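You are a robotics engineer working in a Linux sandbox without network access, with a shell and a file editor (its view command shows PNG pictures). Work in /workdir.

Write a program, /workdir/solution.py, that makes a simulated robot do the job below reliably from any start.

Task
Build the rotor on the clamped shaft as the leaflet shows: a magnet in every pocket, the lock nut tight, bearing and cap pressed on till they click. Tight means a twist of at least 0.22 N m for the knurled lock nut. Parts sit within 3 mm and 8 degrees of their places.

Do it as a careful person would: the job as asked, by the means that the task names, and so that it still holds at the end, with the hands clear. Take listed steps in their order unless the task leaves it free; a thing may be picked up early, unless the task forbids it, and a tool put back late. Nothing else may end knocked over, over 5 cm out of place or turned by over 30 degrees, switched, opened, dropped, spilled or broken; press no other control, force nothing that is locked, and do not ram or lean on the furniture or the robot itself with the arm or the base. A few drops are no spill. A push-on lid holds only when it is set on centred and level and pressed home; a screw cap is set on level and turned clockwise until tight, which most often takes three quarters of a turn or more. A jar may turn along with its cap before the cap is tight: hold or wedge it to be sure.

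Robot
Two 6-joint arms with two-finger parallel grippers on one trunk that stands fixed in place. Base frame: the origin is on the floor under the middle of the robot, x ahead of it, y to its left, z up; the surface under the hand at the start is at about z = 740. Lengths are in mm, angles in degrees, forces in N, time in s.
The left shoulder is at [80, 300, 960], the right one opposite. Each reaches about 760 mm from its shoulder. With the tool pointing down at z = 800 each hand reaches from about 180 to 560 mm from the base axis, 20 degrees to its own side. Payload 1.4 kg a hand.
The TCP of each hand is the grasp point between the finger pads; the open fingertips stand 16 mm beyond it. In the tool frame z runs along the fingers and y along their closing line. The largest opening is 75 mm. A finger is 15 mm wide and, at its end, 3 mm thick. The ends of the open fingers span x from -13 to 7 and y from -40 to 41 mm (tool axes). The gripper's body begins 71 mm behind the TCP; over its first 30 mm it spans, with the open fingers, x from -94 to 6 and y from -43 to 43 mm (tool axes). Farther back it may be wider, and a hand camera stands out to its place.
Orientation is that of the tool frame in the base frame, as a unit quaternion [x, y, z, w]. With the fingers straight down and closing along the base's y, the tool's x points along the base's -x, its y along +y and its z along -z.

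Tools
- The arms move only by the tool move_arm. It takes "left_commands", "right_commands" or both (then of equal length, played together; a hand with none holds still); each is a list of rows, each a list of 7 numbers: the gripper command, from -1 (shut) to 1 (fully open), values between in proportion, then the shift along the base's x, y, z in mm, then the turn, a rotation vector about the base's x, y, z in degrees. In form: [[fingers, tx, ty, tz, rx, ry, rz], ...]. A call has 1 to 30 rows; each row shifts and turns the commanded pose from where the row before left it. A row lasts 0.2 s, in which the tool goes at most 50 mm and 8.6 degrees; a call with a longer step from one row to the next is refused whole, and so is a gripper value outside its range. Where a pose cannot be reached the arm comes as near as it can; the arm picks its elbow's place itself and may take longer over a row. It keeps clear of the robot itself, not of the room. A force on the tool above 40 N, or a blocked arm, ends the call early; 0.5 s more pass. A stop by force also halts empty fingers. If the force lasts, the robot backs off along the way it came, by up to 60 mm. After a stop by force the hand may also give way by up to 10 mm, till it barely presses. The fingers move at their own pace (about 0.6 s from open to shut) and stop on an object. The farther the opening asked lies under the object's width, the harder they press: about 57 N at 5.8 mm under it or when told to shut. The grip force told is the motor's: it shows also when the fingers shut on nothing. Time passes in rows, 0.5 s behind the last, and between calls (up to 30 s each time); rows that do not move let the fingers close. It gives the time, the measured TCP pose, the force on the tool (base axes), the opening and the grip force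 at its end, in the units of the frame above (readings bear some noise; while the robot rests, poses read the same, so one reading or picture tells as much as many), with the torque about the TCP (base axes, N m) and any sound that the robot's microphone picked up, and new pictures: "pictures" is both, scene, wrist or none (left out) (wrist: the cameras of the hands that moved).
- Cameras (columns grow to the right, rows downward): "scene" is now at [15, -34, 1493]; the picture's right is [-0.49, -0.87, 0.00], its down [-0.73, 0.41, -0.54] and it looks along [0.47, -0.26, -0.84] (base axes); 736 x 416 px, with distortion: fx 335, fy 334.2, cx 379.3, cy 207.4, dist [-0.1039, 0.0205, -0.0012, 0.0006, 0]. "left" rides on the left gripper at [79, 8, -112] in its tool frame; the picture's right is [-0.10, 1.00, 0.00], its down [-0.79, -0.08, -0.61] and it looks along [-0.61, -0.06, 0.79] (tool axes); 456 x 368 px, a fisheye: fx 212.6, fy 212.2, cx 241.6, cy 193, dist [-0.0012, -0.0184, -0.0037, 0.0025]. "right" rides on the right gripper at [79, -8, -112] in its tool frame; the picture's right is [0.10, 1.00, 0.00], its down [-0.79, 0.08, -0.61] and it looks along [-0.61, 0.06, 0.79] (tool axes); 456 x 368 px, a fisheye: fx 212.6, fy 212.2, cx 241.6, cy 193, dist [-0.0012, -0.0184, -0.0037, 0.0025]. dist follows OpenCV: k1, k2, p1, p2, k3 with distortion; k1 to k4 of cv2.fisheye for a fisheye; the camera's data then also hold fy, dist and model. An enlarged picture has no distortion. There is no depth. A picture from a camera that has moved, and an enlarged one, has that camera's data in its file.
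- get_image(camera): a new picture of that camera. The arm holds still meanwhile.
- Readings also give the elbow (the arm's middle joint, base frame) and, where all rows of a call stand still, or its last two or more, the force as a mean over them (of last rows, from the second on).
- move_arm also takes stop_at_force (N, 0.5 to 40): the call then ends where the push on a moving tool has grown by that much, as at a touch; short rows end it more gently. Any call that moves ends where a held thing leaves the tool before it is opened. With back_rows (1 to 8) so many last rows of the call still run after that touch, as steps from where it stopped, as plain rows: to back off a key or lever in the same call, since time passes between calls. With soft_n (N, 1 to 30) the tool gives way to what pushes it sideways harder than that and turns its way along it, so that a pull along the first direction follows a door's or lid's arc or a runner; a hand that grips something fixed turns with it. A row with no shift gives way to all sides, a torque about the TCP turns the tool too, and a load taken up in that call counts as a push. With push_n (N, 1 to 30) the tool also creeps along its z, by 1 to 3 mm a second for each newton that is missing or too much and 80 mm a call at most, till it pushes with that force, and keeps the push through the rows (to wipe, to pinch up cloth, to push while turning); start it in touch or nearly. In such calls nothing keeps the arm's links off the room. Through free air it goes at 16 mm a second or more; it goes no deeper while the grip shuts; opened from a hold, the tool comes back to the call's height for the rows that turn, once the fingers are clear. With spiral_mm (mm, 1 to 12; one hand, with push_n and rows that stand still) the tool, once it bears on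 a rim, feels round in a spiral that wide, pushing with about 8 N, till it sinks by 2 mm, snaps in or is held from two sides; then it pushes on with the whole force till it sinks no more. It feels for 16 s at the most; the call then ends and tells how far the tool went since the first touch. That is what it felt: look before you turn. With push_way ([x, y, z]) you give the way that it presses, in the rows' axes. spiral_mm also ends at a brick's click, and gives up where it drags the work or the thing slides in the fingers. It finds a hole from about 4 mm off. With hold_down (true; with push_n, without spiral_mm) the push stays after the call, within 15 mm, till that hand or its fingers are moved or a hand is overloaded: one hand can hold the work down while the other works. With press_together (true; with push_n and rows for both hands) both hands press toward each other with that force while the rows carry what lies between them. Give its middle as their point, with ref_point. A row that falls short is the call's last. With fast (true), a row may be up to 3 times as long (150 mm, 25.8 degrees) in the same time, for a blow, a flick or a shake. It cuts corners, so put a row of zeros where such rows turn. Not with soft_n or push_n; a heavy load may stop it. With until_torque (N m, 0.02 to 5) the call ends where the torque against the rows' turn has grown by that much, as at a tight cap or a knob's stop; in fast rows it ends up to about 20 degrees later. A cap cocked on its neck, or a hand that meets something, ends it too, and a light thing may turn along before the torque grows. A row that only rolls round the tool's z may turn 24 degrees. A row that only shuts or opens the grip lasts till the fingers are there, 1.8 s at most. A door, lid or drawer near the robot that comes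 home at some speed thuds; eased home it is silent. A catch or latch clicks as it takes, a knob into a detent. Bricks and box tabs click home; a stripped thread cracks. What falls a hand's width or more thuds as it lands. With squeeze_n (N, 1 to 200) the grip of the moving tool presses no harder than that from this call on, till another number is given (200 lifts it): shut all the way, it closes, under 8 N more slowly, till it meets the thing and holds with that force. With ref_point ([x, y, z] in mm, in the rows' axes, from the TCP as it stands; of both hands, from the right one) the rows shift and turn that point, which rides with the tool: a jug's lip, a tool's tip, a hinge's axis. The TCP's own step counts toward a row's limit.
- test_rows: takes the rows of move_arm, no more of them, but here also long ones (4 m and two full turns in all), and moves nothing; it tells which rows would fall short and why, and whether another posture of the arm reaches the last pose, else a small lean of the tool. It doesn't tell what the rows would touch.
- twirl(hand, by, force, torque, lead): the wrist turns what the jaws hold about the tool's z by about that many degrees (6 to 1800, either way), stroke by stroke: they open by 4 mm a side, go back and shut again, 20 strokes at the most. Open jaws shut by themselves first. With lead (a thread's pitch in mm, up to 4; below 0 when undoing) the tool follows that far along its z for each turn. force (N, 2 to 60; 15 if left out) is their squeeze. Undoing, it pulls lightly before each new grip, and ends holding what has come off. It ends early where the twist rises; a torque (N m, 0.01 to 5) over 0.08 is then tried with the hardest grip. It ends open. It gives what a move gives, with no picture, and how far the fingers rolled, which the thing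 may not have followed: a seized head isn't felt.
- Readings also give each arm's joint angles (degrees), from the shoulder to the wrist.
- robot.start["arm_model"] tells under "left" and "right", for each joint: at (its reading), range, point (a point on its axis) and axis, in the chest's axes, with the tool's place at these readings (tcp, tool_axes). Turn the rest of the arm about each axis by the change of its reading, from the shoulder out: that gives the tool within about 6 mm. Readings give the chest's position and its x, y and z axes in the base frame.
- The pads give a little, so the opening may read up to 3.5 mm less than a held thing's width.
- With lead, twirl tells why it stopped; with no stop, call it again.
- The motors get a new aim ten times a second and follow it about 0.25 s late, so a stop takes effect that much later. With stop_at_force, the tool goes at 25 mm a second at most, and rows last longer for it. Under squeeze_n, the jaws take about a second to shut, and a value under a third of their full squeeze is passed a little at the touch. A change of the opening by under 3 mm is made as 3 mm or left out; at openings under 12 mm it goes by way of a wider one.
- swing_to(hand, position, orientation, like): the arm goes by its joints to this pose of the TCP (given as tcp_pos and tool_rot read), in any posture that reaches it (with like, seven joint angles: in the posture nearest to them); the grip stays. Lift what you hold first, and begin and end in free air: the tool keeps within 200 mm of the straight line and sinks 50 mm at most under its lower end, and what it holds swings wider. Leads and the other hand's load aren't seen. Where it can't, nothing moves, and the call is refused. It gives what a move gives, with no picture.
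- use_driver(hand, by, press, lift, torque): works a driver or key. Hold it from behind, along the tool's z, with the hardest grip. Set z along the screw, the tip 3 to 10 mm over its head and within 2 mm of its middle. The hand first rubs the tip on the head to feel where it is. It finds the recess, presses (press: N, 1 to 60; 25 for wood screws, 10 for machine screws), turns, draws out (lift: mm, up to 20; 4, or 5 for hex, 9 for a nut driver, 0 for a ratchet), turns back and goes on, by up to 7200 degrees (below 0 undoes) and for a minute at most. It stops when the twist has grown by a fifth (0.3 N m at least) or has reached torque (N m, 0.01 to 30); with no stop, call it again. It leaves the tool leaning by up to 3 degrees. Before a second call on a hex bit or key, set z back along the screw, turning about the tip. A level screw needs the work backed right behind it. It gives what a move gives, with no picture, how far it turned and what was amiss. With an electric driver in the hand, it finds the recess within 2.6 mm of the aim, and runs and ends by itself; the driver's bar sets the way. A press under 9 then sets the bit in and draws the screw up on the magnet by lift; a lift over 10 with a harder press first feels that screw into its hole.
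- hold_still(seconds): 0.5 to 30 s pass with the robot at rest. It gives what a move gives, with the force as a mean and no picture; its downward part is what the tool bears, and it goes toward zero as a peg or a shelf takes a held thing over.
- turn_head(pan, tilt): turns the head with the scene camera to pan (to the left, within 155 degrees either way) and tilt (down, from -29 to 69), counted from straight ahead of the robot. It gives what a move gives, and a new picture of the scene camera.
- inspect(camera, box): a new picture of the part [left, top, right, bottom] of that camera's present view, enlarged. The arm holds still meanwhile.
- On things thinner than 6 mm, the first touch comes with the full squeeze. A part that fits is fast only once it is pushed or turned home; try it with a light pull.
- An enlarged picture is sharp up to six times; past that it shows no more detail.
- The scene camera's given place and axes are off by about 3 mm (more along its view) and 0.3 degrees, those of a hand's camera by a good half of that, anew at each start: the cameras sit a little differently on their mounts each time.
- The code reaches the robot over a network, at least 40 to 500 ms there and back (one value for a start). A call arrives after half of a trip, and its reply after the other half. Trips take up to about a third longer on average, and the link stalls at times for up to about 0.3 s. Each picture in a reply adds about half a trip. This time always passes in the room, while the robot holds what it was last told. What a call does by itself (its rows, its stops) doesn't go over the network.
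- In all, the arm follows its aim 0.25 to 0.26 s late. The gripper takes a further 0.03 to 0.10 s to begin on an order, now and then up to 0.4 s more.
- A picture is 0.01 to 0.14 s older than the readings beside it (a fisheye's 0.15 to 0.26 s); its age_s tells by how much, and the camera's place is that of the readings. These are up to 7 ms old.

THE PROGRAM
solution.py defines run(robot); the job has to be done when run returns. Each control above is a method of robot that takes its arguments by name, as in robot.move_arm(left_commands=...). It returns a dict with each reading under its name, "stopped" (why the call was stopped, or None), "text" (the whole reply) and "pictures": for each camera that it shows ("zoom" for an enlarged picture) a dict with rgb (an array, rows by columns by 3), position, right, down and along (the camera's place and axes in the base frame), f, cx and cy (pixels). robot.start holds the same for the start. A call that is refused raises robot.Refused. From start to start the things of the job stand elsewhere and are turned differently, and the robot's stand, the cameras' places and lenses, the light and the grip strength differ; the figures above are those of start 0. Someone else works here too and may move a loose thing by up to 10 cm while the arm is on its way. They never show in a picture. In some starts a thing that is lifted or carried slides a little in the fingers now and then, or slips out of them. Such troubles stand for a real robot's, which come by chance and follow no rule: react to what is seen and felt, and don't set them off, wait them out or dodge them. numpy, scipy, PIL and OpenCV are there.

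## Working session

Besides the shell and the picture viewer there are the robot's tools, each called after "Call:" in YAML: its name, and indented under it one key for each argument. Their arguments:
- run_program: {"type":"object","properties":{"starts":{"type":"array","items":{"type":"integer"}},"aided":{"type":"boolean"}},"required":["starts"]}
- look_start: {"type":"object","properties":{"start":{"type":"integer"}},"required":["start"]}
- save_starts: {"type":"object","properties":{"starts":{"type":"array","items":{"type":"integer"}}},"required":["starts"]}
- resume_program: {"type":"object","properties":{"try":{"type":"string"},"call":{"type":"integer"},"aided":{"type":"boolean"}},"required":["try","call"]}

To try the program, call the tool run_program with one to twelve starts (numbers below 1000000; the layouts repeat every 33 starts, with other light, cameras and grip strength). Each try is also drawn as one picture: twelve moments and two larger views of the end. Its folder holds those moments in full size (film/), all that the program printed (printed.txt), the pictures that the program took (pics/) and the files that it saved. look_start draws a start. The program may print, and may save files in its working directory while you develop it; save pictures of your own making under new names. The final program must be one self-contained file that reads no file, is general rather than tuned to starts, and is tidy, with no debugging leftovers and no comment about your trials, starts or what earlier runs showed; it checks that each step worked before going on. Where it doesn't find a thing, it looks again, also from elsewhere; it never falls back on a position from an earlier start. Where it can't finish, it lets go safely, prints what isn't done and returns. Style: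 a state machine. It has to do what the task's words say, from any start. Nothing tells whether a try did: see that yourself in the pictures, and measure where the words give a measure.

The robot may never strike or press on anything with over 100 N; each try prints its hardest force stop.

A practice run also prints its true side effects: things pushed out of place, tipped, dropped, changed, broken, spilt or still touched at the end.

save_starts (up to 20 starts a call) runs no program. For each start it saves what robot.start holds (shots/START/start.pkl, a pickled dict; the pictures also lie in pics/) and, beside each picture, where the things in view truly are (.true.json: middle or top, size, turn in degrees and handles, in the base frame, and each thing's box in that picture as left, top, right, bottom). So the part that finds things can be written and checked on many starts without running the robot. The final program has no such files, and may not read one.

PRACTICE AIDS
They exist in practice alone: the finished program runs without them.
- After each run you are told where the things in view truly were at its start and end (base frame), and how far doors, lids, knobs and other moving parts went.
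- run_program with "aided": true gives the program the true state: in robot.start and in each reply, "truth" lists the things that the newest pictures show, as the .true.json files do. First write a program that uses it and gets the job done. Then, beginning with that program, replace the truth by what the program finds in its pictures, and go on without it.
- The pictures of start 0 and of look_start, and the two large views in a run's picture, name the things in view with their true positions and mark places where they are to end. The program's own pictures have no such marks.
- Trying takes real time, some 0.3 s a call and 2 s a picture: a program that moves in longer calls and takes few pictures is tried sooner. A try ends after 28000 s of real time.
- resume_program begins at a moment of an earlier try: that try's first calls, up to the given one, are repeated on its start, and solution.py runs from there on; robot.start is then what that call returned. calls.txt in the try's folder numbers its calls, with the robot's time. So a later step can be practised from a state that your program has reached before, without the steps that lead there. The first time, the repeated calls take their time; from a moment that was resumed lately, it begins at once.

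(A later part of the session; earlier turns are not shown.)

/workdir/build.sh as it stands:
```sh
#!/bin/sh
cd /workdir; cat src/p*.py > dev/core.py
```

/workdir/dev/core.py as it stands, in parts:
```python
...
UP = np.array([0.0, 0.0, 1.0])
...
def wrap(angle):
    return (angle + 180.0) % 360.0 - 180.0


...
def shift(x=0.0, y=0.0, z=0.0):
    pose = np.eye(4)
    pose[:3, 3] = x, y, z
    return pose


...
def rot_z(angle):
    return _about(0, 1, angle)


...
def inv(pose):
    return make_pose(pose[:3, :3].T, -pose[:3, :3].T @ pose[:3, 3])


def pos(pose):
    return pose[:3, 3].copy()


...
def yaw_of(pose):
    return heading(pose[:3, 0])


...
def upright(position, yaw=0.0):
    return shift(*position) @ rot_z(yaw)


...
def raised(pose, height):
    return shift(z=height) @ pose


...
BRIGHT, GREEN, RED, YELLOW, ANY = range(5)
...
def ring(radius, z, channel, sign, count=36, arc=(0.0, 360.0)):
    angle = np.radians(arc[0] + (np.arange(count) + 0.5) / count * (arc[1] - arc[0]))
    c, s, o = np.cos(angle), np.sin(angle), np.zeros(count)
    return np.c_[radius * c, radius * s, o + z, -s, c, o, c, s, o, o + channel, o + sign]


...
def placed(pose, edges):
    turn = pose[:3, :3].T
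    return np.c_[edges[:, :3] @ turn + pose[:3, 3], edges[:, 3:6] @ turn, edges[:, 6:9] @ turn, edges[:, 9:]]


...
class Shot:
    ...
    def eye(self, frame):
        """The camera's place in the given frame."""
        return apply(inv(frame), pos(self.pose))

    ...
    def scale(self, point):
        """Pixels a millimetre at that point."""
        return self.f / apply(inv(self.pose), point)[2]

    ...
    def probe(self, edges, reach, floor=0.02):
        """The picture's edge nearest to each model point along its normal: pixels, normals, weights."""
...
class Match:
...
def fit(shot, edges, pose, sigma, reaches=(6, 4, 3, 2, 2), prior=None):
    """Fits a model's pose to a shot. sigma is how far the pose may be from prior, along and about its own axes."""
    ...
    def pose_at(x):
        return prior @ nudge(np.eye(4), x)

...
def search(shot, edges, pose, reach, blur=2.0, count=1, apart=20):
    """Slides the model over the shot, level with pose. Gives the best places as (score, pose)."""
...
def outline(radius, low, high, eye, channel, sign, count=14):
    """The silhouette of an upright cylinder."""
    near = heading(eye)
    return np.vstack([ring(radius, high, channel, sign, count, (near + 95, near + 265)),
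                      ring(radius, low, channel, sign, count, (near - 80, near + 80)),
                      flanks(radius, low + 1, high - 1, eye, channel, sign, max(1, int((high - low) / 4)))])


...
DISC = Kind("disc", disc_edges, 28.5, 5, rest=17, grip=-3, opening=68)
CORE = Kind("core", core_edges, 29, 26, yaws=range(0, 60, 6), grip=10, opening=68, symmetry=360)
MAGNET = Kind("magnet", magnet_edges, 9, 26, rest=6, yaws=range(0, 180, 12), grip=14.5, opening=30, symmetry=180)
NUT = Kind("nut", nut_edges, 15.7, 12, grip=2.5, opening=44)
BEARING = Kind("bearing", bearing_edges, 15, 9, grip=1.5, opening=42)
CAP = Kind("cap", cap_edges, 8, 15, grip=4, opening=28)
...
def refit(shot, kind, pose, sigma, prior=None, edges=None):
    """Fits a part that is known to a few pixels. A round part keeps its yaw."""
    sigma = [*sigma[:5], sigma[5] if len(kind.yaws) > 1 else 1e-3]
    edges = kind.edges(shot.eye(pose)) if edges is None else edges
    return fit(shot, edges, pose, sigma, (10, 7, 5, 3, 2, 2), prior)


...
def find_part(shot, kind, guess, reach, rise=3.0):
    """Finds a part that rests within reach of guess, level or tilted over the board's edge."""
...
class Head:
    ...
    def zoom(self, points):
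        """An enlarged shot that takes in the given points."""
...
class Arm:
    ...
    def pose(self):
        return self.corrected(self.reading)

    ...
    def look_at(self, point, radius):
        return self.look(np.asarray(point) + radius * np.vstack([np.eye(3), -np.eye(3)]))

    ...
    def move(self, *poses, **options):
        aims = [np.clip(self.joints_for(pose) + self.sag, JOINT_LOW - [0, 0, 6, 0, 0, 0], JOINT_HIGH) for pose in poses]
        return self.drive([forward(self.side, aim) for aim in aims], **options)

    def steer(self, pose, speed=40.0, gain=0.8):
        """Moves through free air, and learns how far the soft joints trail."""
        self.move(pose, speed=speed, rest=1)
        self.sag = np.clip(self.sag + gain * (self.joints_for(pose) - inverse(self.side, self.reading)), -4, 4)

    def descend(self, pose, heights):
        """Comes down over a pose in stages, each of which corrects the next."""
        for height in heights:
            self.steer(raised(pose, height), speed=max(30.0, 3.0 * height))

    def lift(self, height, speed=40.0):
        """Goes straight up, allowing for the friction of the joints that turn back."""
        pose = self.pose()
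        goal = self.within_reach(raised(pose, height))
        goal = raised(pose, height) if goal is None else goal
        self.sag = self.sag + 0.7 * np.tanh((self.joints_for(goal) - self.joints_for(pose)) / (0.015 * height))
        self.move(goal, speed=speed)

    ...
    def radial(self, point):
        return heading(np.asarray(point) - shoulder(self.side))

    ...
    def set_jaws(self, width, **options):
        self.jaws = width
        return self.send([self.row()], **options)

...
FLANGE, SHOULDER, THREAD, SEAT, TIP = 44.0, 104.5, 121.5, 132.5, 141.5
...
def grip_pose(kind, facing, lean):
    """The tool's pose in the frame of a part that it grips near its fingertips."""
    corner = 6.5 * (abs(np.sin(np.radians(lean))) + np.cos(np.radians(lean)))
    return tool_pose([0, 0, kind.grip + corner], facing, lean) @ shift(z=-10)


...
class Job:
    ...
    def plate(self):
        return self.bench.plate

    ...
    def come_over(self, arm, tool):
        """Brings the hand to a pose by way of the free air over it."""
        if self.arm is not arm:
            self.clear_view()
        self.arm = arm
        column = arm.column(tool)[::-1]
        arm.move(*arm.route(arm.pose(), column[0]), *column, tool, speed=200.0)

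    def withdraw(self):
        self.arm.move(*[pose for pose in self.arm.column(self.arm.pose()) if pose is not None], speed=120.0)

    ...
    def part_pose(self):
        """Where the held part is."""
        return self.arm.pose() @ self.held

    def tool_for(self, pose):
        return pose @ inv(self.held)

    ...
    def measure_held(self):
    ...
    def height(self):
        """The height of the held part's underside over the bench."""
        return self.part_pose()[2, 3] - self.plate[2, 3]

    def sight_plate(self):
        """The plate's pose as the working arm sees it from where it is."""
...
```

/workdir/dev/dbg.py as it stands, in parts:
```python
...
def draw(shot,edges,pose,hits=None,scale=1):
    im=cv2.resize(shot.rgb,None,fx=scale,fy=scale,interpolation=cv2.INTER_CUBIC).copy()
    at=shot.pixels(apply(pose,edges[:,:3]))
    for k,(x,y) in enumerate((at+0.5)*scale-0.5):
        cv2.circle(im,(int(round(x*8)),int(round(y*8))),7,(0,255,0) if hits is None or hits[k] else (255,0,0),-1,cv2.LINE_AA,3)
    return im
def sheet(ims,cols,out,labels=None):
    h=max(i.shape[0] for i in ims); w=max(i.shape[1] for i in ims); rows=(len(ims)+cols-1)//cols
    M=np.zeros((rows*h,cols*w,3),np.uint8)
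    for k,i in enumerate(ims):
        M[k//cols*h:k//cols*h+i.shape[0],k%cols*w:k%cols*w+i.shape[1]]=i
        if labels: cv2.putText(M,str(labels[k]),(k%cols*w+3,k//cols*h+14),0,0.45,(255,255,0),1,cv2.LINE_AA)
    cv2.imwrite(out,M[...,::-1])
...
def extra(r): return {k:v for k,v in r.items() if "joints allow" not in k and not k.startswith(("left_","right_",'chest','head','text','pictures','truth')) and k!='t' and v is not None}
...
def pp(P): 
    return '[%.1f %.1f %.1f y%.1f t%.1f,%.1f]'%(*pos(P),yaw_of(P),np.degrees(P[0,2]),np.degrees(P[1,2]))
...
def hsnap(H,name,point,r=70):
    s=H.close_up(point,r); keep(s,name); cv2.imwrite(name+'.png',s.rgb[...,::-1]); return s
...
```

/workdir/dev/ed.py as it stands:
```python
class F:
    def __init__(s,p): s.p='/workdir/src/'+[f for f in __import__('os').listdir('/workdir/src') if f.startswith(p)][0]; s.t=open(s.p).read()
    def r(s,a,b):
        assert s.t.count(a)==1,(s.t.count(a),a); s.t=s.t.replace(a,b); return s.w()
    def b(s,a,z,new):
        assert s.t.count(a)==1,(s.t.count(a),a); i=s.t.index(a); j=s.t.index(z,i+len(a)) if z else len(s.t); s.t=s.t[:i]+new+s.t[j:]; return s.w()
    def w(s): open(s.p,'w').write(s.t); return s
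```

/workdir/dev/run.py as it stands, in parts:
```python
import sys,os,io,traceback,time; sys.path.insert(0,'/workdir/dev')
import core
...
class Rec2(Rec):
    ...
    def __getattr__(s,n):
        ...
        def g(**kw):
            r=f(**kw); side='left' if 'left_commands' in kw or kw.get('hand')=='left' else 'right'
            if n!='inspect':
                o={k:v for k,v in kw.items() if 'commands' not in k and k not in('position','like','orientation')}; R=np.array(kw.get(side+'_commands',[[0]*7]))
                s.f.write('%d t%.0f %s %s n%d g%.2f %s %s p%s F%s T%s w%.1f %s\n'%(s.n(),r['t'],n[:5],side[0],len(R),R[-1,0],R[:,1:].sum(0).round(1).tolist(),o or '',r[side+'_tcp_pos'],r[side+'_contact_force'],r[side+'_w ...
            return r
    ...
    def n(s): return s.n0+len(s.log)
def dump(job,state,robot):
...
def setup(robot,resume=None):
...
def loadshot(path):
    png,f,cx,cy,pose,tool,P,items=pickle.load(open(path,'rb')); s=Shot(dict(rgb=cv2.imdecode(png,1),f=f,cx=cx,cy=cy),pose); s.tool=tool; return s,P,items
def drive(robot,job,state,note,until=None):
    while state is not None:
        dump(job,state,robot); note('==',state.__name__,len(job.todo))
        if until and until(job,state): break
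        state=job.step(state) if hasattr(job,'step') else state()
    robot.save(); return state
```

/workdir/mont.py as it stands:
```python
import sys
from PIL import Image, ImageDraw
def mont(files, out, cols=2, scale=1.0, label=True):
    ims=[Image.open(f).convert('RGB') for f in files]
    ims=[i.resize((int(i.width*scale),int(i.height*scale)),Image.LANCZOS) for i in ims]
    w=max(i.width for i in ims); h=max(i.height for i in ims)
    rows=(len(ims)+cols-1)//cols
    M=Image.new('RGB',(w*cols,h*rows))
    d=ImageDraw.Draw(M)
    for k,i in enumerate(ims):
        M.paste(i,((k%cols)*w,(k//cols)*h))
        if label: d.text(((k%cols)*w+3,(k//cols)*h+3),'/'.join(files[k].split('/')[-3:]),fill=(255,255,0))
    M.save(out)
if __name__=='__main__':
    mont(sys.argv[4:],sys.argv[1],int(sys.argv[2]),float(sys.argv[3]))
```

Call:
resume_program:
  try: "028_start14"
  call: 170

```text
start 14: the program ran to its end; ended at 417 s after 31 calls; force stops 0; side effects: none; picture: runs/029_start14/film.png
truly, at the start (base frame, mm): balance disc middle [474.0, -272.0, 759.0], turned -103.0 degrees; rotor core middle [535.0, -18.0, 753.0], turned 0.0 degrees; magnet block middle [333.0, 241.0, 759.0], turned -70.0 degrees; magnet block middle [349.0, 198.0, 759.0], turned -70.0 degrees; magnet block middle [365.0, 155.0, 759.0], turned -70.0 degrees; magnet block middle [380.0, 112.0, 759.0], turned -70.0 degrees; magnet block middle [385.0, 260.0, 759.0], turned -70.0 degrees; magnet block middle [401.0, 217.0, 759.0], turned -70.0 degrees; balance disc middle [452.0, -364.0, 759.0], turned -103.0 degrees; rotor core middle [313.0, -73.0, 753.0], turned -149.0 degrees; magnet block middle [416.0, 174.0, 759.0], turned -70.0 degrees; magnet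 block middle [432.0, 130.0, 759.0], turned -70.0 degrees; magnet block middle [437.0, 279.0, 759.0], turned -70.0 degrees; magnet block middle [452.0, 236.0, 759.0], turned -70.0 degrees; magnet block middle [468.0, 193.0, 759.0], turned -70.0 degrees; magnet block middle [484.0, 149.0, 759.0], turned -70.0 degrees
truly, at the end (base frame, mm): balance disc middle [455.0, -30.0, 787.0], turned 167.0 degrees; rotor core middle [455.0, -30.0, 802.0], turned -90.0 degrees; magnet block middle [333.0, 241.0, 759.0], turned -70.0 degrees; magnet block middle [349.0, 198.0, 759.0], turned -70.0 degrees; magnet block middle [365.0, 155.0, 759.0], turned -70.0 degrees; magnet block middle [380.0, 112.0, 759.0], turned -70.0 degrees; magnet block middle [385.0, 260.0, 759.0], turned -70.0 degrees; magnet block middle [401.0, 217.0, 759.0], turned -70.0 degrees; balance disc middle [452.0, -31.0, 846.0], turned -105.0 degrees; rotor core middle [455.0, -30.0, 828.0], turned -90.0 degrees; magnet block middle [416.0, 174.0, 759.0], turned -70.0 degrees; magnet block middle [432.0, 130.0, 759.0], turned -70.0 degrees; magnet block middle [437.0, 279.0, 759.0], turned -70.0 degrees; magnet block middle [452.0, 236.0, 759.0], turned -70.0 degrees; magnet block middle [468.0, 193.0, 759.0], turned -70.0 degrees; magnet block middle [484.0, 149.0, 759.0], turned -70.0 degrees
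n.py", line 9, in run
    tool=job.tool_for(job.plate@turn); job.come_over(a,raised(tool,TIP+14)); a.descend(tool,(TIP+12,))
                      ~~~~~~~~~^~~~~
ValueError: matmul: Input operand 1 does not have enough dimensions (has 0, gufunc core with signature (n?,k),(k,m?)->(n?,m?) requires 1)
```

```bash
cd /workdir; cat runs/029_start14/notes.txt | cut -c1-130 | grep -v slot; python3 mont.py /tmp/m.png 4 0.7 runs/029_start14/sh/*held.jpg runs/029_start14/sh/*disc.jpg runs/029_start14/head0.png
```

```text
170 == choose 3
170 plan nut 1.89 right [-0.0 -4.2 20.2 y-90.0 t0.0,24.2] [465.1 -125.7 740.0 y0.0 t-0.0,0.1] None False
170 == pick 3
174 see nut 0.61 [461.6 -126.1 738.8 y0.0 t-0.0,0.0]
177 see nut 0.52 [461.1 -126.3 738.7 y0.0 t-0.1,0.1]
177 SETBACK the nut is not where it was
177 == recover 3
190 stock bearing 0.71 0.98 [392.0 -121.8 740.1 y0.0 t-0.3,0.1]
191 stock cap 0.87 0.93 [592.8 -196.0 739.9 y0.0 t-0.2,0.1]
192 stock nut 0.64 0.74 [465.1 -125.7 740.0 y0.0 t-0.0,0.0]
194 == choose 3
194 plan nut 1.88 right [-0.0 -4.2 20.2 y-90.0 t0.0,24.2] [465.1 -125.7 740.0 y0.0 t-0.0,0.0] None False
194 == pick 3
198 see nut 0.63 [461.2 -125.0 738.8 y0.0 t-0.1,0.0]
201 see nut 0.52 [460.0 -124.3 738.1 y0.0 t-0.0,0.1]
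201 SETBACK the nut is not where it wasTraceback (most recent call last):
  File "/workdir/mont.py", line 15, in <module>
    mont(sys.argv[4:],sys.argv[1],int(sys.argv[2]),float(sys.argv[3]))
    ~~~~^^^^^^^^^^^^^^^^^^^^^^^^^^^^^^^^^^^^^^^^^^^^^^^^^^^^^^^^^^^^^^
  File "/workdir/mont.py", line 4, in mont
    ims=[Image.open(f).convert('RGB') for f in files]
         ~~~~~~~~~~^^^
    fp = builtins.open(filename, "rb")
FileNotFoundError: [Errno 2] No such file or directory: 'runs/029_start14/sh/*held.jpg'
```

View /tmp/m.png

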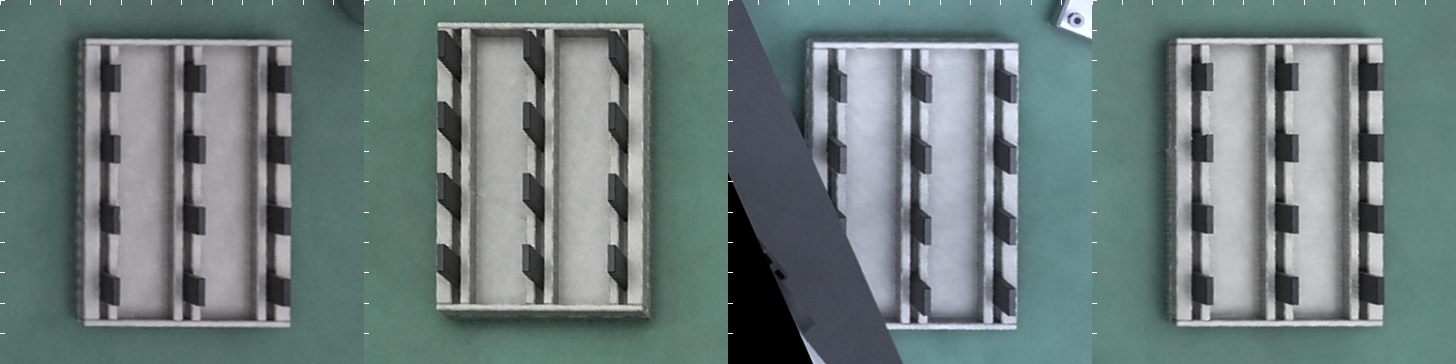

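```bash
cd /workdir/dev; python3 - <<'E'
from ed import F
F('p2').r('''def fit(shot, edges, pose, sigma, reaches=(6, 4, 3, 2, 2), prior=None):
    """Fits a model's pose to a shot. sigma is how far the pose may be from prior, along and about its own axes."""
''','''def fit(shot, edges, pose, sigma, reaches=(6, 4, 3, 2, 2), prior=None, slack=0.15):
    """Fits a model's pose to a shot.

    sigma is how far the pose may be from prior, along and about its own axes; slack is how rough the edges are.
    """
    near = max(1.3, slack * shot.scale(pos(pose)))
''').r('''shot.probe(placed(pose_at(state), edges), reach)''','''shot.probe(placed(pose_at(state), edges), max(reach, math.ceil(near)))''').r("max(0.7, 0.3 * reach)) ** 2) ** 2","max(0.55 * near, 0.3 * reach)) ** 2) ** 2").r("@ change) < 1.3)","@ change) < near)")
F('p3').r("(10, 7, 5, 3, 2, 2), prior)","(10, 7, 5, 3, 2, 2), prior, 0.55 if kind is NUT else 0.2)").r('''    return np.vstack([outline(15.7, 0, 12, eye, BRIGHT, 1), ring(6.55, 12, BRIGHT, 1, 12)])''','''    edges = outline(15.6, 0, 12, eye, BRIGHT, 1)
    edges[edges[:, 2] == 12, 9:] = ANY, 0
    return np.vstack([edges, ring(6.55, 12, BRIGHT, 1, 16)])''')
E
cd ..; ./build.sh; cat > dev/t_see.py <<'E'
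import sys,glob; sys.path.insert(0,'/workdir/dev')
from run import *
K={k.name:k for k in (CORE,DISC,NUT,BEARING,CAP,MAGNET)}
name=sys.argv[1]; ims=[]
for f in sorted(sum([glob.glob('/workdir/runs/%s/sh/*_see.pk'%g) for g in sys.argv[2:]],[])):
    s,P,it=loadshot(f)
    if it[1]!=name: continue
    m=find_part(s,K[name],P,6); print(f[14:17],f[-11:-7],it[2],it[3],'-> %.2f'%m.share,pp(m.pose)); ims.append(cv2.resize(draw(s,K[name].edges(s.eye(m.pose)),m.pose,m.hits),None,fx=.7,fy=.7,interpolation=cv2.INTER_AREA))
sheet(ims[:8],4,'/tmp/m.png')
E
python3 dev/t_see.py nut '029*'; ls runs/029_start14/st
```

```text
029 0174 0.61 [461.6 -126.1 738.8 y0.0 t-0.0,0.0] -> 1.00 [461.6 -126.3 738.7 y-0.0 t0.0,0.6]
029 0177 0.52 [461.1 -126.3 738.7 y0.0 t-0.1,0.1] -> 1.00 [461.1 -127.5 739.5 y-0.0 t0.0,0.8]
029 0198 0.63 [461.2 -125.0 738.8 y0.0 t-0.1,0.0] -> 1.00 [461.2 -125.3 738.9 y0.0 t-0.0,0.6]
029 0201 0.52 [460.0 -124.3 738.1 y0.0 t-0.0,0.1] -> 1.00 [460.0 -125.8 739.2 y0.0 t-0.0,0.9]
170.pkl
177.pkl
194.pkl
```

View /tmp/m.png

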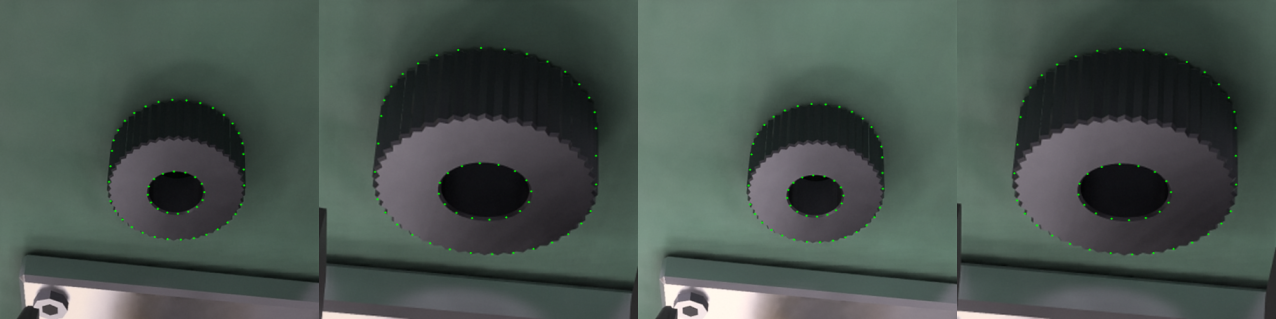

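```bash
cd /workdir; cat > solution.py <<'E'
import sys; sys.path.insert(0,'/workdir/dev')
from run import *
def run(robot):
    robot,job,state,note=setup(robot,'028_start14/170')
    job.todo.pop(0); job.bench.stack=106.
    def disc(a):
        base=job.sight_plate(); G=base@shift(z=101); s=a.look_at(pos(G),40); E=outline(28.5,.4,4.6,s.eye(G),YELLOW,-1,20)
        m=refit(s,DISC,search(s,E,G,6*s.scale(pos(G)))[0][1],[3,3,3,3,3,1],G,E); note('disc',m.share,inv(G)@m.pose,shot=s,edges=E,match=m); return m
    try:
        a=job.arms[1]; a.set_jaws(70); r=a.radial(pos(job.plate))
        for off in (50,-40):
            T=upright(pos(job.plate)+95*UP)@grip_pose(DISC,r+off,15)
            job.come_over(a,raised(T,40)); disc(a); a.descend(T,(20,8,0)); a.set_jaws(0); note('sq',a.width); a.set_jaws(70); a.lift(40); disc(a); job.withdraw()
        drive(robot,job,job.choose,note,lambda j,s:s.__name__=='start_nut')
        a=job.arm; turn=job.move.turn
        tool=job.tool_for(job.plate@turn); job.come_over(a,raised(tool,TIP+14)); a.descend(tool,(TIP+12,))
        job.measure_held(); m=disc(a)
        base=upright(pos(m.pose)-101*UP,yaw_of(job.plate)); tool=job.tool_for(base@turn)
        a.descend(tool,(TIP+5,138,135)); note('over',inv(base)@job.part_pose())
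        for h in (125,115,105):
            a.move(raised(tool,h),speed=15); note('h',h,inv(base)@job.part_pose(),a.force,extra(a.reply))
        hsnap(job.head,'head0',pos(base)+120*UP,50); job.base=base
        dump(job,job.start_nut,robot); print(robot.n())
    except Exception: print(traceback.format_exc()[-300:])
E
```

```text
(no output)
```

Call:
resume_program:
  try: "028_start14"
  call: 170

```text
start 14: the program ran to its end; ended at 419 s after 50 calls; force stops 0; side effects: ro nut is still touched; picture: runs/030_start14/film.png
truly, at the start (base frame, mm): balance disc middle [474.0, -272.0, 759.0], turned -103.0 degrees; rotor core middle [535.0, -18.0, 753.0], turned 0.0 degrees; magnet block middle [333.0, 241.0, 759.0], turned -70.0 degrees; magnet block middle [349.0, 198.0, 759.0], turned -70.0 degrees; magnet block middle [365.0, 155.0, 759.0], turned -70.0 degrees; magnet block middle [380.0, 112.0, 759.0], turned -70.0 degrees; magnet block middle [385.0, 260.0, 759.0], turned -70.0 degrees; magnet block middle [401.0, 217.0, 759.0], turned -70.0 degrees; balance disc middle [452.0, -364.0, 759.0], turned -103.0 degrees; rotor core middle [313.0, -73.0, 753.0], turned -149.0 degrees; magnet block middle [416.0, 174.0, 759.0], turned -70.0 degrees; magnet block middle [432.0, 130.0, 759.0], turned -70.0 degrees; magnet block middle [437.0, 279.0, 759.0], turned -70.0 degrees; magnet block middle [452.0, 236.0, 759.0], turned -70.0 degrees; magnet block middle [468.0, 193.0, 759.0], turned -70.0 degrees; magnet block middle [484.0, 149.0, 759.0], turned -70.0 degrees
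truly, at the end (base frame, mm): balance disc middle [455.0, -30.0, 787.0], turned 167.0 degrees; rotor core middle [455.0, -30.0, 802.0], turned -90.0 degrees; magnet block middle [333.0, 241.0, 759.0], turned -70.0 degrees; magnet block middle [349.0, 198.0, 759.0], turned -70.0 degrees; magnet block middle [365.0, 155.0, 759.0], turned -70.0 degrees; magnet block middle [380.0, 112.0, 759.0], turned -70.0 degrees; magnet block middle [385.0, 260.0, 759.0], turned -70.0 degrees; magnet block middle [401.0, 217.0, 759.0], turned -70.0 degrees; balance disc middle [455.0, -30.0, 844.0], turned -106.0 degrees; rotor core middle [455.0, -30.0, 828.0], turned -90.0 degrees; magnet block middle [416.0, 174.0, 759.0], turned -70.0 degrees; magnet block middle [432.0, 130.0, 759.0], turned -70.0 degrees; magnet block middle [437.0, 279.0, 759.0], turned -70.0 degrees; magnet block middle [452.0, 236.0, 759.0], turned -70.0 degrees; magnet block middle [468.0, 193.0, 759.0], turned -70.0 degrees; magnet block middle [484.0, 149.0, 759.0], turned -70.0 degrees
220
```

```bash
cd /workdir; R=runs/030_start14; cat $R/notes.txt | cut -c1-130 | grep -v slot; python3 mont.py /tmp/m.png 4 0.7 $R/sh/*disc.jpg $R/sh/*held.jpg $R/head0.png
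```

```text
174 plate 0.71 [0.6 -1.2 -0.0 y0.0 t0.0,0.1]
175 disc 0.60 [3.1 2.1 2.3 y-0.1 t3.9,2.2]
179 sq 57.30
182 plate 0.75 [0.1 -0.9 0.5 y-0.1 t0.0,0.1]
183 disc 0.88 [0.0 2.1 1.2 y-0.0 t0.3,0.8]
186 plate 0.89 [-0.8 0.4 -0.2 y-0.1 t0.0,0.0]
187 disc 0.93 [1.7 -0.8 2.0 y0.0 t0.4,-0.1]
191 sq 57.30
194 plate 0.90 [-0.6 -0.5 0.5 y-0.0 t0.1,0.0]
195 disc 0.90 [1.4 -0.1 1.6 y0.0 t0.3,-0.1]
196 == choose 3
196 plan nut 1.89 right [-0.0 -4.2 20.2 y-90.0 t0.0,24.2] [465.1 -125.7 740.0 y0.0 t-0.0,0.1] None False
196 == pick 3
199 see nut 1.00 [462.0 -127.0 739.2 y0.0 t-0.1,0.7]
202 see nut 1.00 [461.4 -127.5 739.5 y0.0 t-0.0,0.7]
205 grip 30.70 [-0.6 -0.1 -0.8 y-0.1 t-0.0,-0.0]
207 == carry 3
208 held 0.98 [-1.7 0.9 -0.5 y-0.0 t-0.2,-0.4]
208 carry 0.00 None 70
208 == start_nut 3
211 held 0.96 [-0.1 -0.3 0.2 y-0.0 t0.4,0.1]
212 plate 0.79 [-0.8 -0.6 0.3 y-0.0 t0.0,-0.0]
213 disc 0.90 [1.2 -0.6 1.7 y0.0 t0.5,-0.2]
216 over [1.0 -0.2 132.7 y70.0 t-0.2,-0.3]
217 h 125 [0.7 0.2 124.7 y70.0 t-0.1,-0.0] [0.7 1.2 0. ] {}
218 h 115 [0.8 0.1 117.4 y70.0 t0.1,0.0] [-0.7 -0.5  0.7] {}
219 h 105 [0.2 1.7 111.8 y69.8 t0.2,-0.0] [2.7 3.3 4.1] {}
```

View /tmp/m.png

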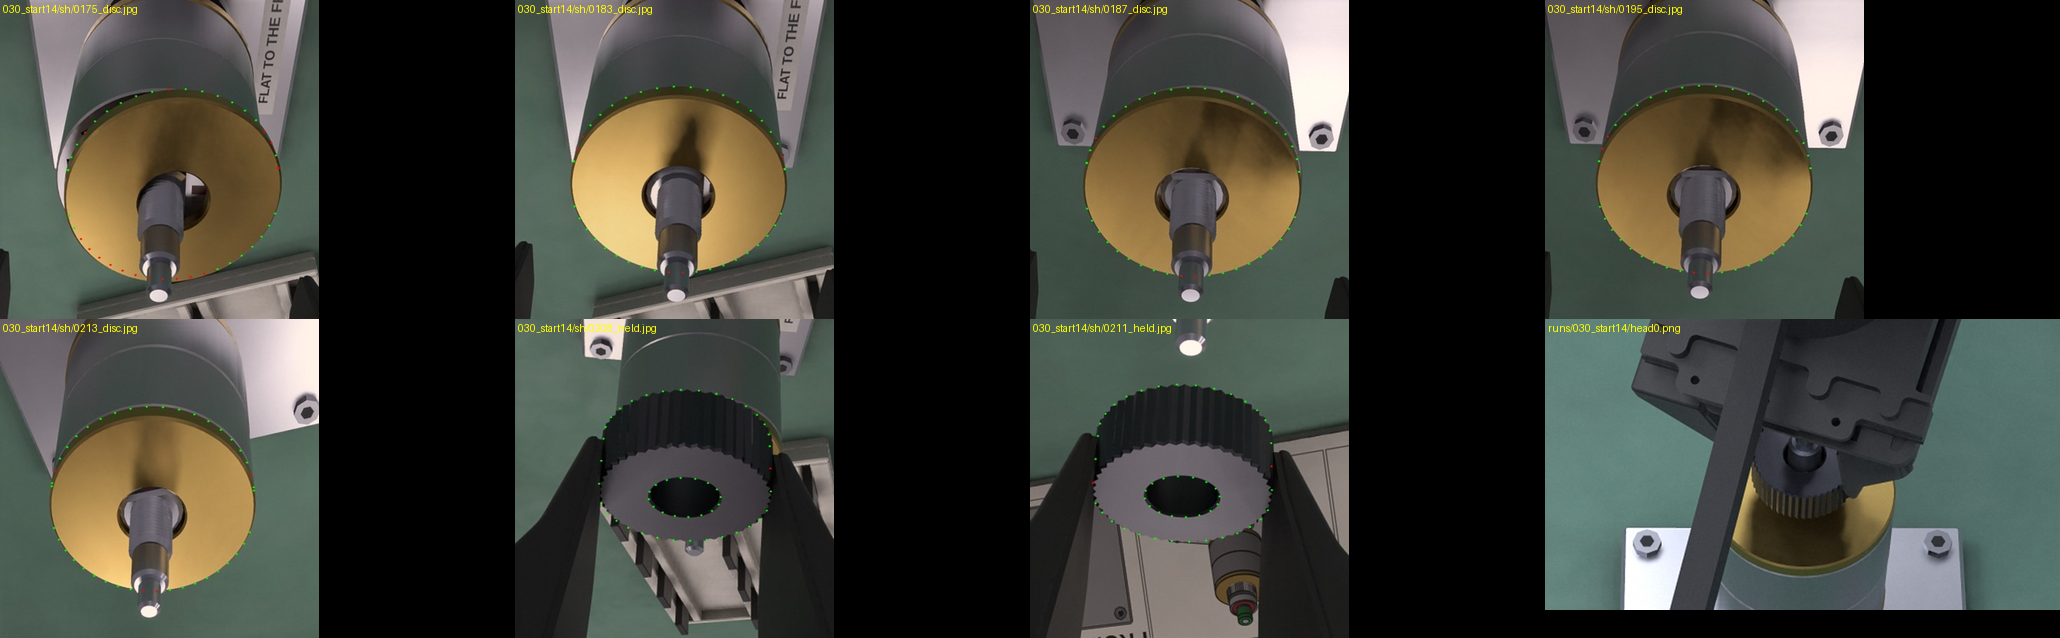

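```bash
cd /workdir; cat > solution.py <<'E'
import sys; sys.path.insert(0,'/workdir/dev')
from run import *
def run(robot):
    robot,job,state,note=setup(robot,'030_start14/220')
    a=job.arm; base=raised(job.base,-1.5); r=a.radial(pos(base)); C=upright(pos(base))
    def truth():
        t=robot.inspect(camera='right',box=[150,100,330,280]).get('truth',[]); return [(x['centre'],x['yaw'],x.get('tilt')) for x in t if 'nut' in x['name']]
    try:
        off=wrap(yaw_of(a.pose())+180-r); G=inv(C@shift(z=job.height())@rot_z(r+off))@a.pose(); G[:2,3]=inv(job.held@rot_z(0))[:2,3]*0+grip_pose(NUT,0,25)[:2,3]
        G=grip_pose(NUT,0,25); h=job.height(); print('off',off,'h',h,truth())
        def T(o,z): return C@shift(z=z)@rot_z(r+o)@G
        for k in range(14):
            out=[]
            for o0,o1 in ((off,(off-55)/2),((off-55)/2,-55)):
                rep=a.move(*[T(o,h-5) for o in np.linspace(o0,o1,9)[1:]],speed=60,until_torque=.35)
                P=inv(C)@a.pose()@inv(G); out.append('z%.1f o%.0f T%.2f %s'%(P[2,3],wrap(yaw_of(P)-r),rep['right_wrist_torque'][2],{k:str(v)[:150] for k,v in extra(rep).items() if k in('stopped','sound')} or ''))
                if rep['stopped']: break
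            h=P[2,3]; note(k,*out,truth())
            if rep['stopped']: break
            a.move(T(-55,h)); a.set_jaws(42); off=55
            a.move(*[T(o,h) for o in np.linspace(-55,55,15)[1:]],speed=80); a.steer(T(55,h)); a.steer(T(55,h)); a.set_jaws(0); note('   w',a.width,inv(T(55,h))@a.pose())
        dump(job,job.start_nut,robot); print(robot.n())
    except Exception: print(traceback.format_exc()[-300:])
E
```

```text
(no output)
```

Call:
resume_program:
  try: "030_start14"
  call: 220
  aided: true

```text
start 14: the program ran to its end; ended at 659 s after 127 calls; force stops 0; side effects: ro nut is still touched; picture: runs/031_start14/film.png
truly, at the start (base frame, mm): balance disc middle [474.0, -272.0, 759.0], turned -103.0 degrees; rotor core middle [535.0, -18.0, 753.0], turned 0.0 degrees; magnet block middle [333.0, 241.0, 759.0], turned -70.0 degrees; magnet block middle [349.0, 198.0, 759.0], turned -70.0 degrees; magnet block middle [365.0, 155.0, 759.0], turned -70.0 degrees; magnet block middle [380.0, 112.0, 759.0], turned -70.0 degrees; magnet block middle [385.0, 260.0, 759.0], turned -70.0 degrees; magnet block middle [401.0, 217.0, 759.0], turned -70.0 degrees; balance disc middle [452.0, -364.0, 759.0], turned -103.0 degrees; rotor core middle [313.0, -73.0, 753.0], turned -149.0 degrees; magnet block middle [416.0, 174.0, 759.0], turned -70.0 degrees; magnet block middle [432.0, 130.0, 759.0], turned -70.0 degrees; magnet block middle [437.0, 279.0, 759.0], turned -70.0 degrees; magnet block middle [452.0, 236.0, 759.0], turned -70.0 degrees; magnet block middle [468.0, 193.0, 759.0], turned -70.0 degrees; magnet block middle [484.0, 149.0, 759.0], turned -70.0 degrees
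truly, at the end (base frame, mm): balance disc middle [455.0, -30.0, 787.0], turned 167.0 degrees; rotor core middle [455.0, -30.0, 802.0], turned -90.0 degrees; magnet block middle [333.0, 241.0, 759.0], turned -70.0 degrees; magnet block middle [349.0, 198.0, 759.0], turned -70.0 degrees; magnet block middle [365.0, 155.0, 759.0], turned -70.0 degrees; magnet block middle [380.0, 112.0, 759.0], turned -70.0 degrees; magnet block middle [385.0, 260.0, 759.0], turned -70.0 degrees; magnet block middle [401.0, 217.0, 759.0], turned -70.0 degrees; balance disc middle [454.0, -30.0, 844.0], turned -78.0 degrees; rotor core middle [455.0, -30.0, 828.0], turned -90.0 degrees; magnet block middle [416.0, 174.0, 759.0], turned -70.0 degrees; magnet block middle [432.0, 130.0, 759.0], turned -70.0 degrees; magnet block middle [437.0, 279.0, 759.0], turned -70.0 degrees; magnet block middle [452.0, 236.0, 759.0], turned -70.0 degrees; magnet block middle [468.0, 193.0, 759.0], turned -70.0 degrees; magnet block middle [484.0, 149.0, 759.0], turned -70.0 degrees
off -55.17832269690655 h 113.71180955623129 []
347
```

```bash
cd /workdir; R=runs/031_start14; cat $R/notes.txt | cut -c1-330; tail -3 $R/log.txt | cut -c1-600
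```

```text
224 0 z112.4 o-55 T0.01  z112.4 o-55 T0.00  []
230    w 30.70 [-0.2 0.8 0.0 y-0.1 t0.0,-0.0]
233 1 z112.2 o1 T0.03  z112.3 o-54 T0.02  []
239    w 30.10 [0.2 0.8 -0.3 y-0.0 t0.2,0.4]
242 2 z112.5 o0 T0.11  z112.7 o-55 T0.07  []
248    w 30.70 [0.9 0.5 0.9 y-0.0 t0.1,0.2]
251 3 z111.7 o1 T0.06  z111.8 o-55 T0.08  []
257    w 30.70 [-0.1 0.7 -0.1 y0.0 t-0.1,0.2]
260 4 z111.6 o0 T-0.01  z111.4 o-54 T0.05  []
266    w 30.10 [0.4 0.7 0.5 y-0.2 t0.2,0.4]
269 5 z110.8 o1 T0.07  z110.3 o-55 T0.05  []
275    w 30.70 [0.2 0.7 0.5 y-0.0 t0.3,0.4]
278 6 z109.5 o0 T0.05  z109.2 o-55 T0.04  []
284    w 30.70 [0.3 0.6 0.5 y-0.1 t0.2,0.1]
287 7 z108.5 o1 T0.06  z107.9 o-54 T0.04  []
293    w 30.10 [1.0 0.8 0.3 y0.2 t-0.1,0.3]
296 8 z107.1 o1 T0.03  z107.2 o-55 T0.01  []
302    w 30.70 [-0.1 0.7 0.9 y-0.2 t0.0,0.5]
305 9 z106.8 o1 T0.06  z106.4 o-54 T0.03  []
311    w 30.70 [0.0 0.4 0.4 y0.1 t0.0,0.4]
314 10 z106.2 o1 T0.03  z105.8 o-55 T0.03  []
320    w 30.10 [0.7 0.7 -0.1 y0.1 t0.1,0.2]
323 11 z105.7 o1 T0.03  z105.5 o-55 T0.10  []
329    w 30.70 [-0.2 0.8 0.6 y0.0 t-0.1,0.3]
332 12 z105.1 o1 T0.07  z104.4 o-55 T0.02  []
338    w 30.70 [0.1 0.7 0.2 y0.1 t0.1,-0.0]
341 13 z104.2 o1 T0.09  z104.0 o-55 T-0.02  []
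347    w 30.10 [0.3 0.4 -0.3 y0.1 t0.2,0.4]
345 t657 move_ r n2 g0.12 [0.0, 0.0, 0.0, 0.0, 0.0, 0.0]  p[456.0, -25.2, 870.2] F[0.0, -0.4, 0.4] T[0.0, 0.0, -0.04] w41.6 
346 t658 move_ r n2 g0.12 [-0.8, -0.1, -0.1, 0.2, -0.0, 0.0]  p[456.2, -25.4, 870.2] F[-0.4, -0.3, -0.1] T[0.02, -0.03, -0.02] w41.6 
347 t659 move_ r n1 g-1.00 [0.0, 0.0, 0.0, 0.0, 0.0, 0.0]  p[454.6, -25.8, 870.2] F[0.4, -0.5, 0.3] T[-0.04, 0.02, -0.02] w30.1 
```

```bash
cd /workdir; R=runs/031_start14; ls $R/pics | tail -4; python3 - <<'E'
import glob,subprocess
f=sorted(glob.glob('/workdir/runs/031_start14/pics/*zoom.png'))[-15:]
subprocess.run(['python3','mont.py','/tmp/m.png','5','0.55',*[f[i] for i in (0,2,4,6,7,8,9,10,12,14)]])
E
```

```text
381_zoom.json
381_zoom.png
390_zoom.json
390_zoom.png
```

View /tmp/m.png

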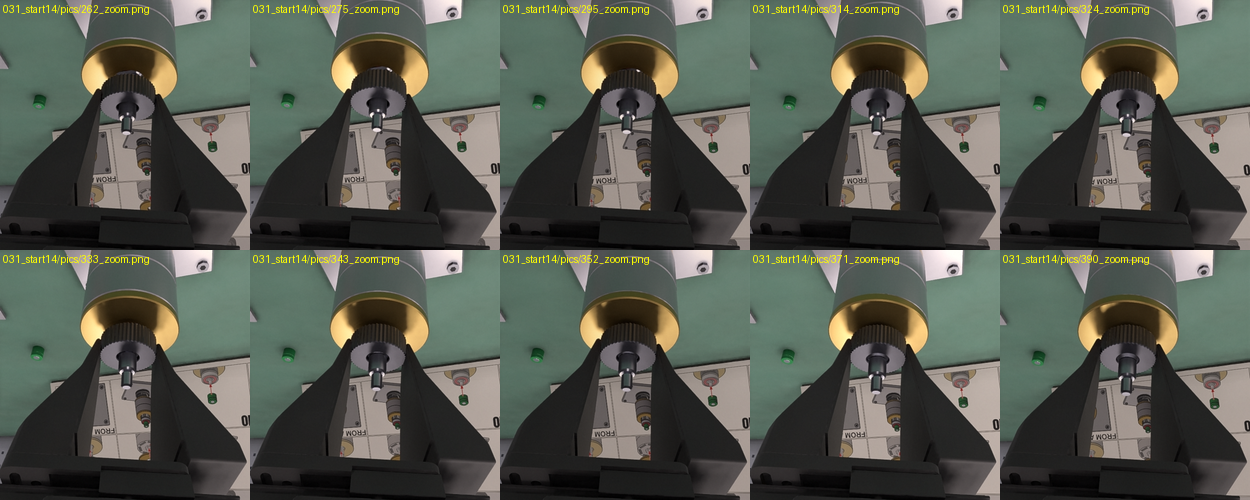

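```bash
cd /workdir; cat > solution.py <<'E'
import sys; sys.path.insert(0,'/workdir/dev')
from run import *
def run(robot):
    robot,job,state,note=setup(robot,'031_start14/347')
    a=job.arm; base=raised(job.base,-1.5); r=a.radial(pos(base)); C=upright(pos(base))
    def truth():
        t=robot.get_image(camera='right').get('truth',[]); return [(x['centre'],x['yaw'],x.get('tilt')) for x in t if 'nut' in x['name']]
    try:
        G=grip_pose(NUT,0,25); h=108.5
        def T(o,z): return C@shift(z=z)@rot_z(r+o)@G
        a.set_jaws(42); a.steer(T(55,h)); a.steer(T(55,h)); a.set_jaws(0)
        for k in range(10):
            out=[]
            for o0,o1 in ((55,0),(0,-55)):
                rep=a.move(*[T(o,h-2) for o in np.linspace(o0,o1,9)[1:]],speed=60,until_torque=.35)
                P=inv(C)@a.pose()@inv(G); out.append('z%.1f o%.0f T%.2f %s'%(P[2,3],wrap(yaw_of(P)-r),rep['right_wrist_torque'][2],{k:str(v)[:250] for k,v in extra(rep).items() if k in('stopped','sound')} or ''))
                if rep['stopped']: break
            note(k,*out,truth())
            if rep['stopped']: print(rep['text'][:600]); break
            a.move(T(-55,h)); a.set_jaws(42); off=55
            a.move(*[T(o,h) for o in np.linspace(-55,55,15)[1:]],speed=80); a.steer(T(55,h)); a.steer(T(55,h)); a.set_jaws(0)
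        dump(job,job.start_nut,robot); print(robot.n())
    except Exception: print(traceback.format_exc()[-300:])
E
```

```text
(no output)
```

Call:
resume_program:
  try: "031_start14"
  call: 347
  aided: true

```text
start 14: the program ran to its end; ended at 672 s after 7 calls; force stops 0; side effects: ro nut is still touched; picture: runs/032_start14/film.png
truly, at the start (base frame, mm): balance disc middle [474.0, -272.0, 759.0], turned -103.0 degrees; rotor core middle [535.0, -18.0, 753.0], turned 0.0 degrees; magnet block middle [333.0, 241.0, 759.0], turned -70.0 degrees; magnet block middle [349.0, 198.0, 759.0], turned -70.0 degrees; magnet block middle [365.0, 155.0, 759.0], turned -70.0 degrees; magnet block middle [380.0, 112.0, 759.0], turned -70.0 degrees; magnet block middle [385.0, 260.0, 759.0], turned -70.0 degrees; magnet block middle [401.0, 217.0, 759.0], turned -70.0 degrees; balance disc middle [452.0, -364.0, 759.0], turned -103.0 degrees; rotor core middle [313.0, -73.0, 753.0], turned -149.0 degrees; magnet block middle [416.0, 174.0, 759.0], turned -70.0 degrees; magnet block middle [432.0, 130.0, 759.0], turned -70.0 degrees; magnet block middle [437.0, 279.0, 759.0], turned -70.0 degrees; magnet block middle [452.0, 236.0, 759.0], turned -70.0 degrees; magnet block middle [468.0, 193.0, 759.0], turned -70.0 degrees; magnet block middle [484.0, 149.0, 759.0], turned -70.0 degrees
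truly, at the end (base frame, mm): balance disc middle [455.0, -30.0, 787.0], turned 167.0 degrees; rotor core middle [455.0, -30.0, 802.0], turned -90.0 degrees; magnet block middle [333.0, 241.0, 759.0], turned -70.0 degrees; magnet block middle [349.0, 198.0, 759.0], turned -70.0 degrees; magnet block middle [365.0, 155.0, 759.0], turned -70.0 degrees; magnet block middle [380.0, 112.0, 759.0], turned -70.0 degrees; magnet block middle [385.0, 260.0, 759.0], turned -70.0 degrees; magnet block middle [401.0, 217.0, 759.0], turned -70.0 degrees; balance disc middle [454.0, -30.0, 844.0], turned -78.0 degrees; rotor core middle [455.0, -30.0, 828.0], turned -90.0 degrees; magnet block middle [416.0, 174.0, 759.0], turned -70.0 degrees; magnet block middle [432.0, 130.0, 759.0], turned -70.0 degrees; magnet block middle [437.0, 279.0, 759.0], turned -70.0 degrees; magnet block middle [452.0, 236.0, 759.0], turned -70.0 degrees; magnet block middle [468.0, 193.0, 759.0], turned -70.0 degrees; magnet block middle [484.0, 149.0, 759.0], turned -70.0 degrees
.n(),r['t'],n[:5],side[0],len(R),R[-1,0],R[:,1:].sum(0).round(1).tolist(),o or '',r[side+'_tcp_pos'],r[side+'_contact_force'],r[side+'_wrist_torque'],r[side+'_grip_width'],extra(r) or '')); s.f.flush()
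                                                                             ~^^^^^
KeyError: 't'
```

```bash
cd /workdir; R=runs/032_start14; cat $R/notes.txt | cut -c1-430
```

```text
(no output)
```

```bash
cd /workdir; sed -i "s/if n!='inspect':/if n not in('inspect','get_image','test_rows'):/" dev/run.py; tail -2 runs/032_start14/log.txt | cut -c1-500
```

```text
352 t668 move_ r n16 g-1.00 [-3.7, 2.1, -0.4, 2.0, 1.4, -54.9] {'until_torque': 0.35} p[451.2, -23.0, 874.2] F[2.2, 2.0, 0.7] T[-0.18, 0.12, 0.05] w30.1 
353 t672 move_ r n16 g-1.00 [-1.2, 4.2, -0.6, 1.8, 1.8, -55.0] {'until_torque': 0.35} p[449.9, -20.0, 873.2] F[1.1, -1.2, -0.1] T[-0.05, 0.21, 0.06] w30.1 
```

Call:
resume_program:
  try: "031_start14"
  call: 347
  aided: true

```text
start 14: the program ran to its end; ended at 775 s after 61 calls; force stops 0; side effects: ro nut is still touched; picture: runs/033_start14/film.png
truly, at the start (base frame, mm): balance disc middle [474.0, -272.0, 759.0], turned -103.0 degrees; rotor core middle [535.0, -18.0, 753.0], turned 0.0 degrees; magnet block middle [333.0, 241.0, 759.0], turned -70.0 degrees; magnet block middle [349.0, 198.0, 759.0], turned -70.0 degrees; magnet block middle [365.0, 155.0, 759.0], turned -70.0 degrees; magnet block middle [380.0, 112.0, 759.0], turned -70.0 degrees; magnet block middle [385.0, 260.0, 759.0], turned -70.0 degrees; magnet block middle [401.0, 217.0, 759.0], turned -70.0 degrees; balance disc middle [452.0, -364.0, 759.0], turned -103.0 degrees; rotor core middle [313.0, -73.0, 753.0], turned -149.0 degrees; magnet block middle [416.0, 174.0, 759.0], turned -70.0 degrees; magnet block middle [432.0, 130.0, 759.0], turned -70.0 degrees; magnet block middle [437.0, 279.0, 759.0], turned -70.0 degrees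; magnet block middle [452.0, 236.0, 759.0], turned -70.0 degrees; magnet block middle [468.0, 193.0, 759.0], turned -70.0 degrees; magnet block middle [484.0, 149.0, 759.0], turned -70.0 degrees
truly, at the end (base frame, mm): balance disc middle [455.0, -30.0, 786.0], turned 167.0 degrees; rotor core middle [455.0, -30.0, 802.0], turned -90.0 degrees; magnet block middle [333.0, 241.0, 759.0], turned -70.0 degrees; magnet block middle [349.0, 198.0, 759.0], turned -70.0 degrees; magnet block middle [365.0, 155.0, 759.0], turned -70.0 degrees; magnet block middle [380.0, 112.0, 759.0], turned -70.0 degrees; magnet block middle [385.0, 260.0, 759.0], turned -70.0 degrees; magnet block middle [401.0, 217.0, 759.0], turned -70.0 degrees; balance disc middle [454.0, -30.0, 843.0], turned -77.0 degrees; rotor core middle [455.0, -30.0, 828.0], turned -90.0 degrees; magnet block middle [416.0, 174.0, 759.0], turned -70.0 degrees; magnet block middle [432.0, 130.0, 759.0], turned -70.0 degrees; magnet block middle [437.0, 279.0, 759.0], turned -70.0 degrees; magnet block middle [452.0, 236.0, 759.0], turned -70.0 degrees; magnet block middle [468.0, 193.0, 759.0], turned -70.0 degrees; magnet block middle [484.0, 149.0, 759.0], turned -70.0 degrees
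t: 775.0
left_tcp_pos: [147.7, 549.1, 965.0]
left_tool_rot: [-0.655, 0.755, -0.033, 0.002]
left_contact_force: [-0.2, 0.2, 0.4]
left_wrist_torque: [0.0, 0.0, 0.03]
left_grip_width: 68.2
left_grip_force: 0.0
left_joint angles: [-74.0, 9.5, 0.0, 98.2, 74.2, 86.7, 7.9]
left_elbow: [78.1, 361.0, 1220.1]
right_tcp_pos: [450.3, -21.5, 875.1]
right_tool_rot: [-0.044, 0.972, 0.022, 0.228]
right_contact_force: [0.2, 0.4, 1.3]
right_wrist_torque: [0.11, 0.03, 0.0]
right_grip_width: 30.1
right_grip_force: 58.1
right_joint angles: [37.3, 35.8, 0.0, 82.4, 38.4, 102.5, 29.5]
right_elbow: [199.0, -194.0, 117
408
```

```bash
cd /workdir; R=runs/033_start14; cat $R/notes.txt | cut -c1-430
```

```text
354 0 z107.0 o1 T0.10  z106.6 o-56 T0.10  []
363 1 z108.6 o1 T0.07  z108.5 o-55 T0.07  []
372 2 z108.5 o1 T0.02  z108.3 o-55 T0.02  []
381 3 z108.2 o1 T0.04  z107.6 o-55 T0.07  []
390 4 z108.1 o1 T0.09  z107.4 o-55 T0.02  []
399 5 z109.2 o1 T0.01  z108.3 o-55 T0.02  []
408 6 z108.4 o1 T0.02  z108.3 o-30 T0.00 {'stopped': 'stopped in row 10 (right hand): the torque grew by the amount asked; the commanded pose is now the measured one'} []
```

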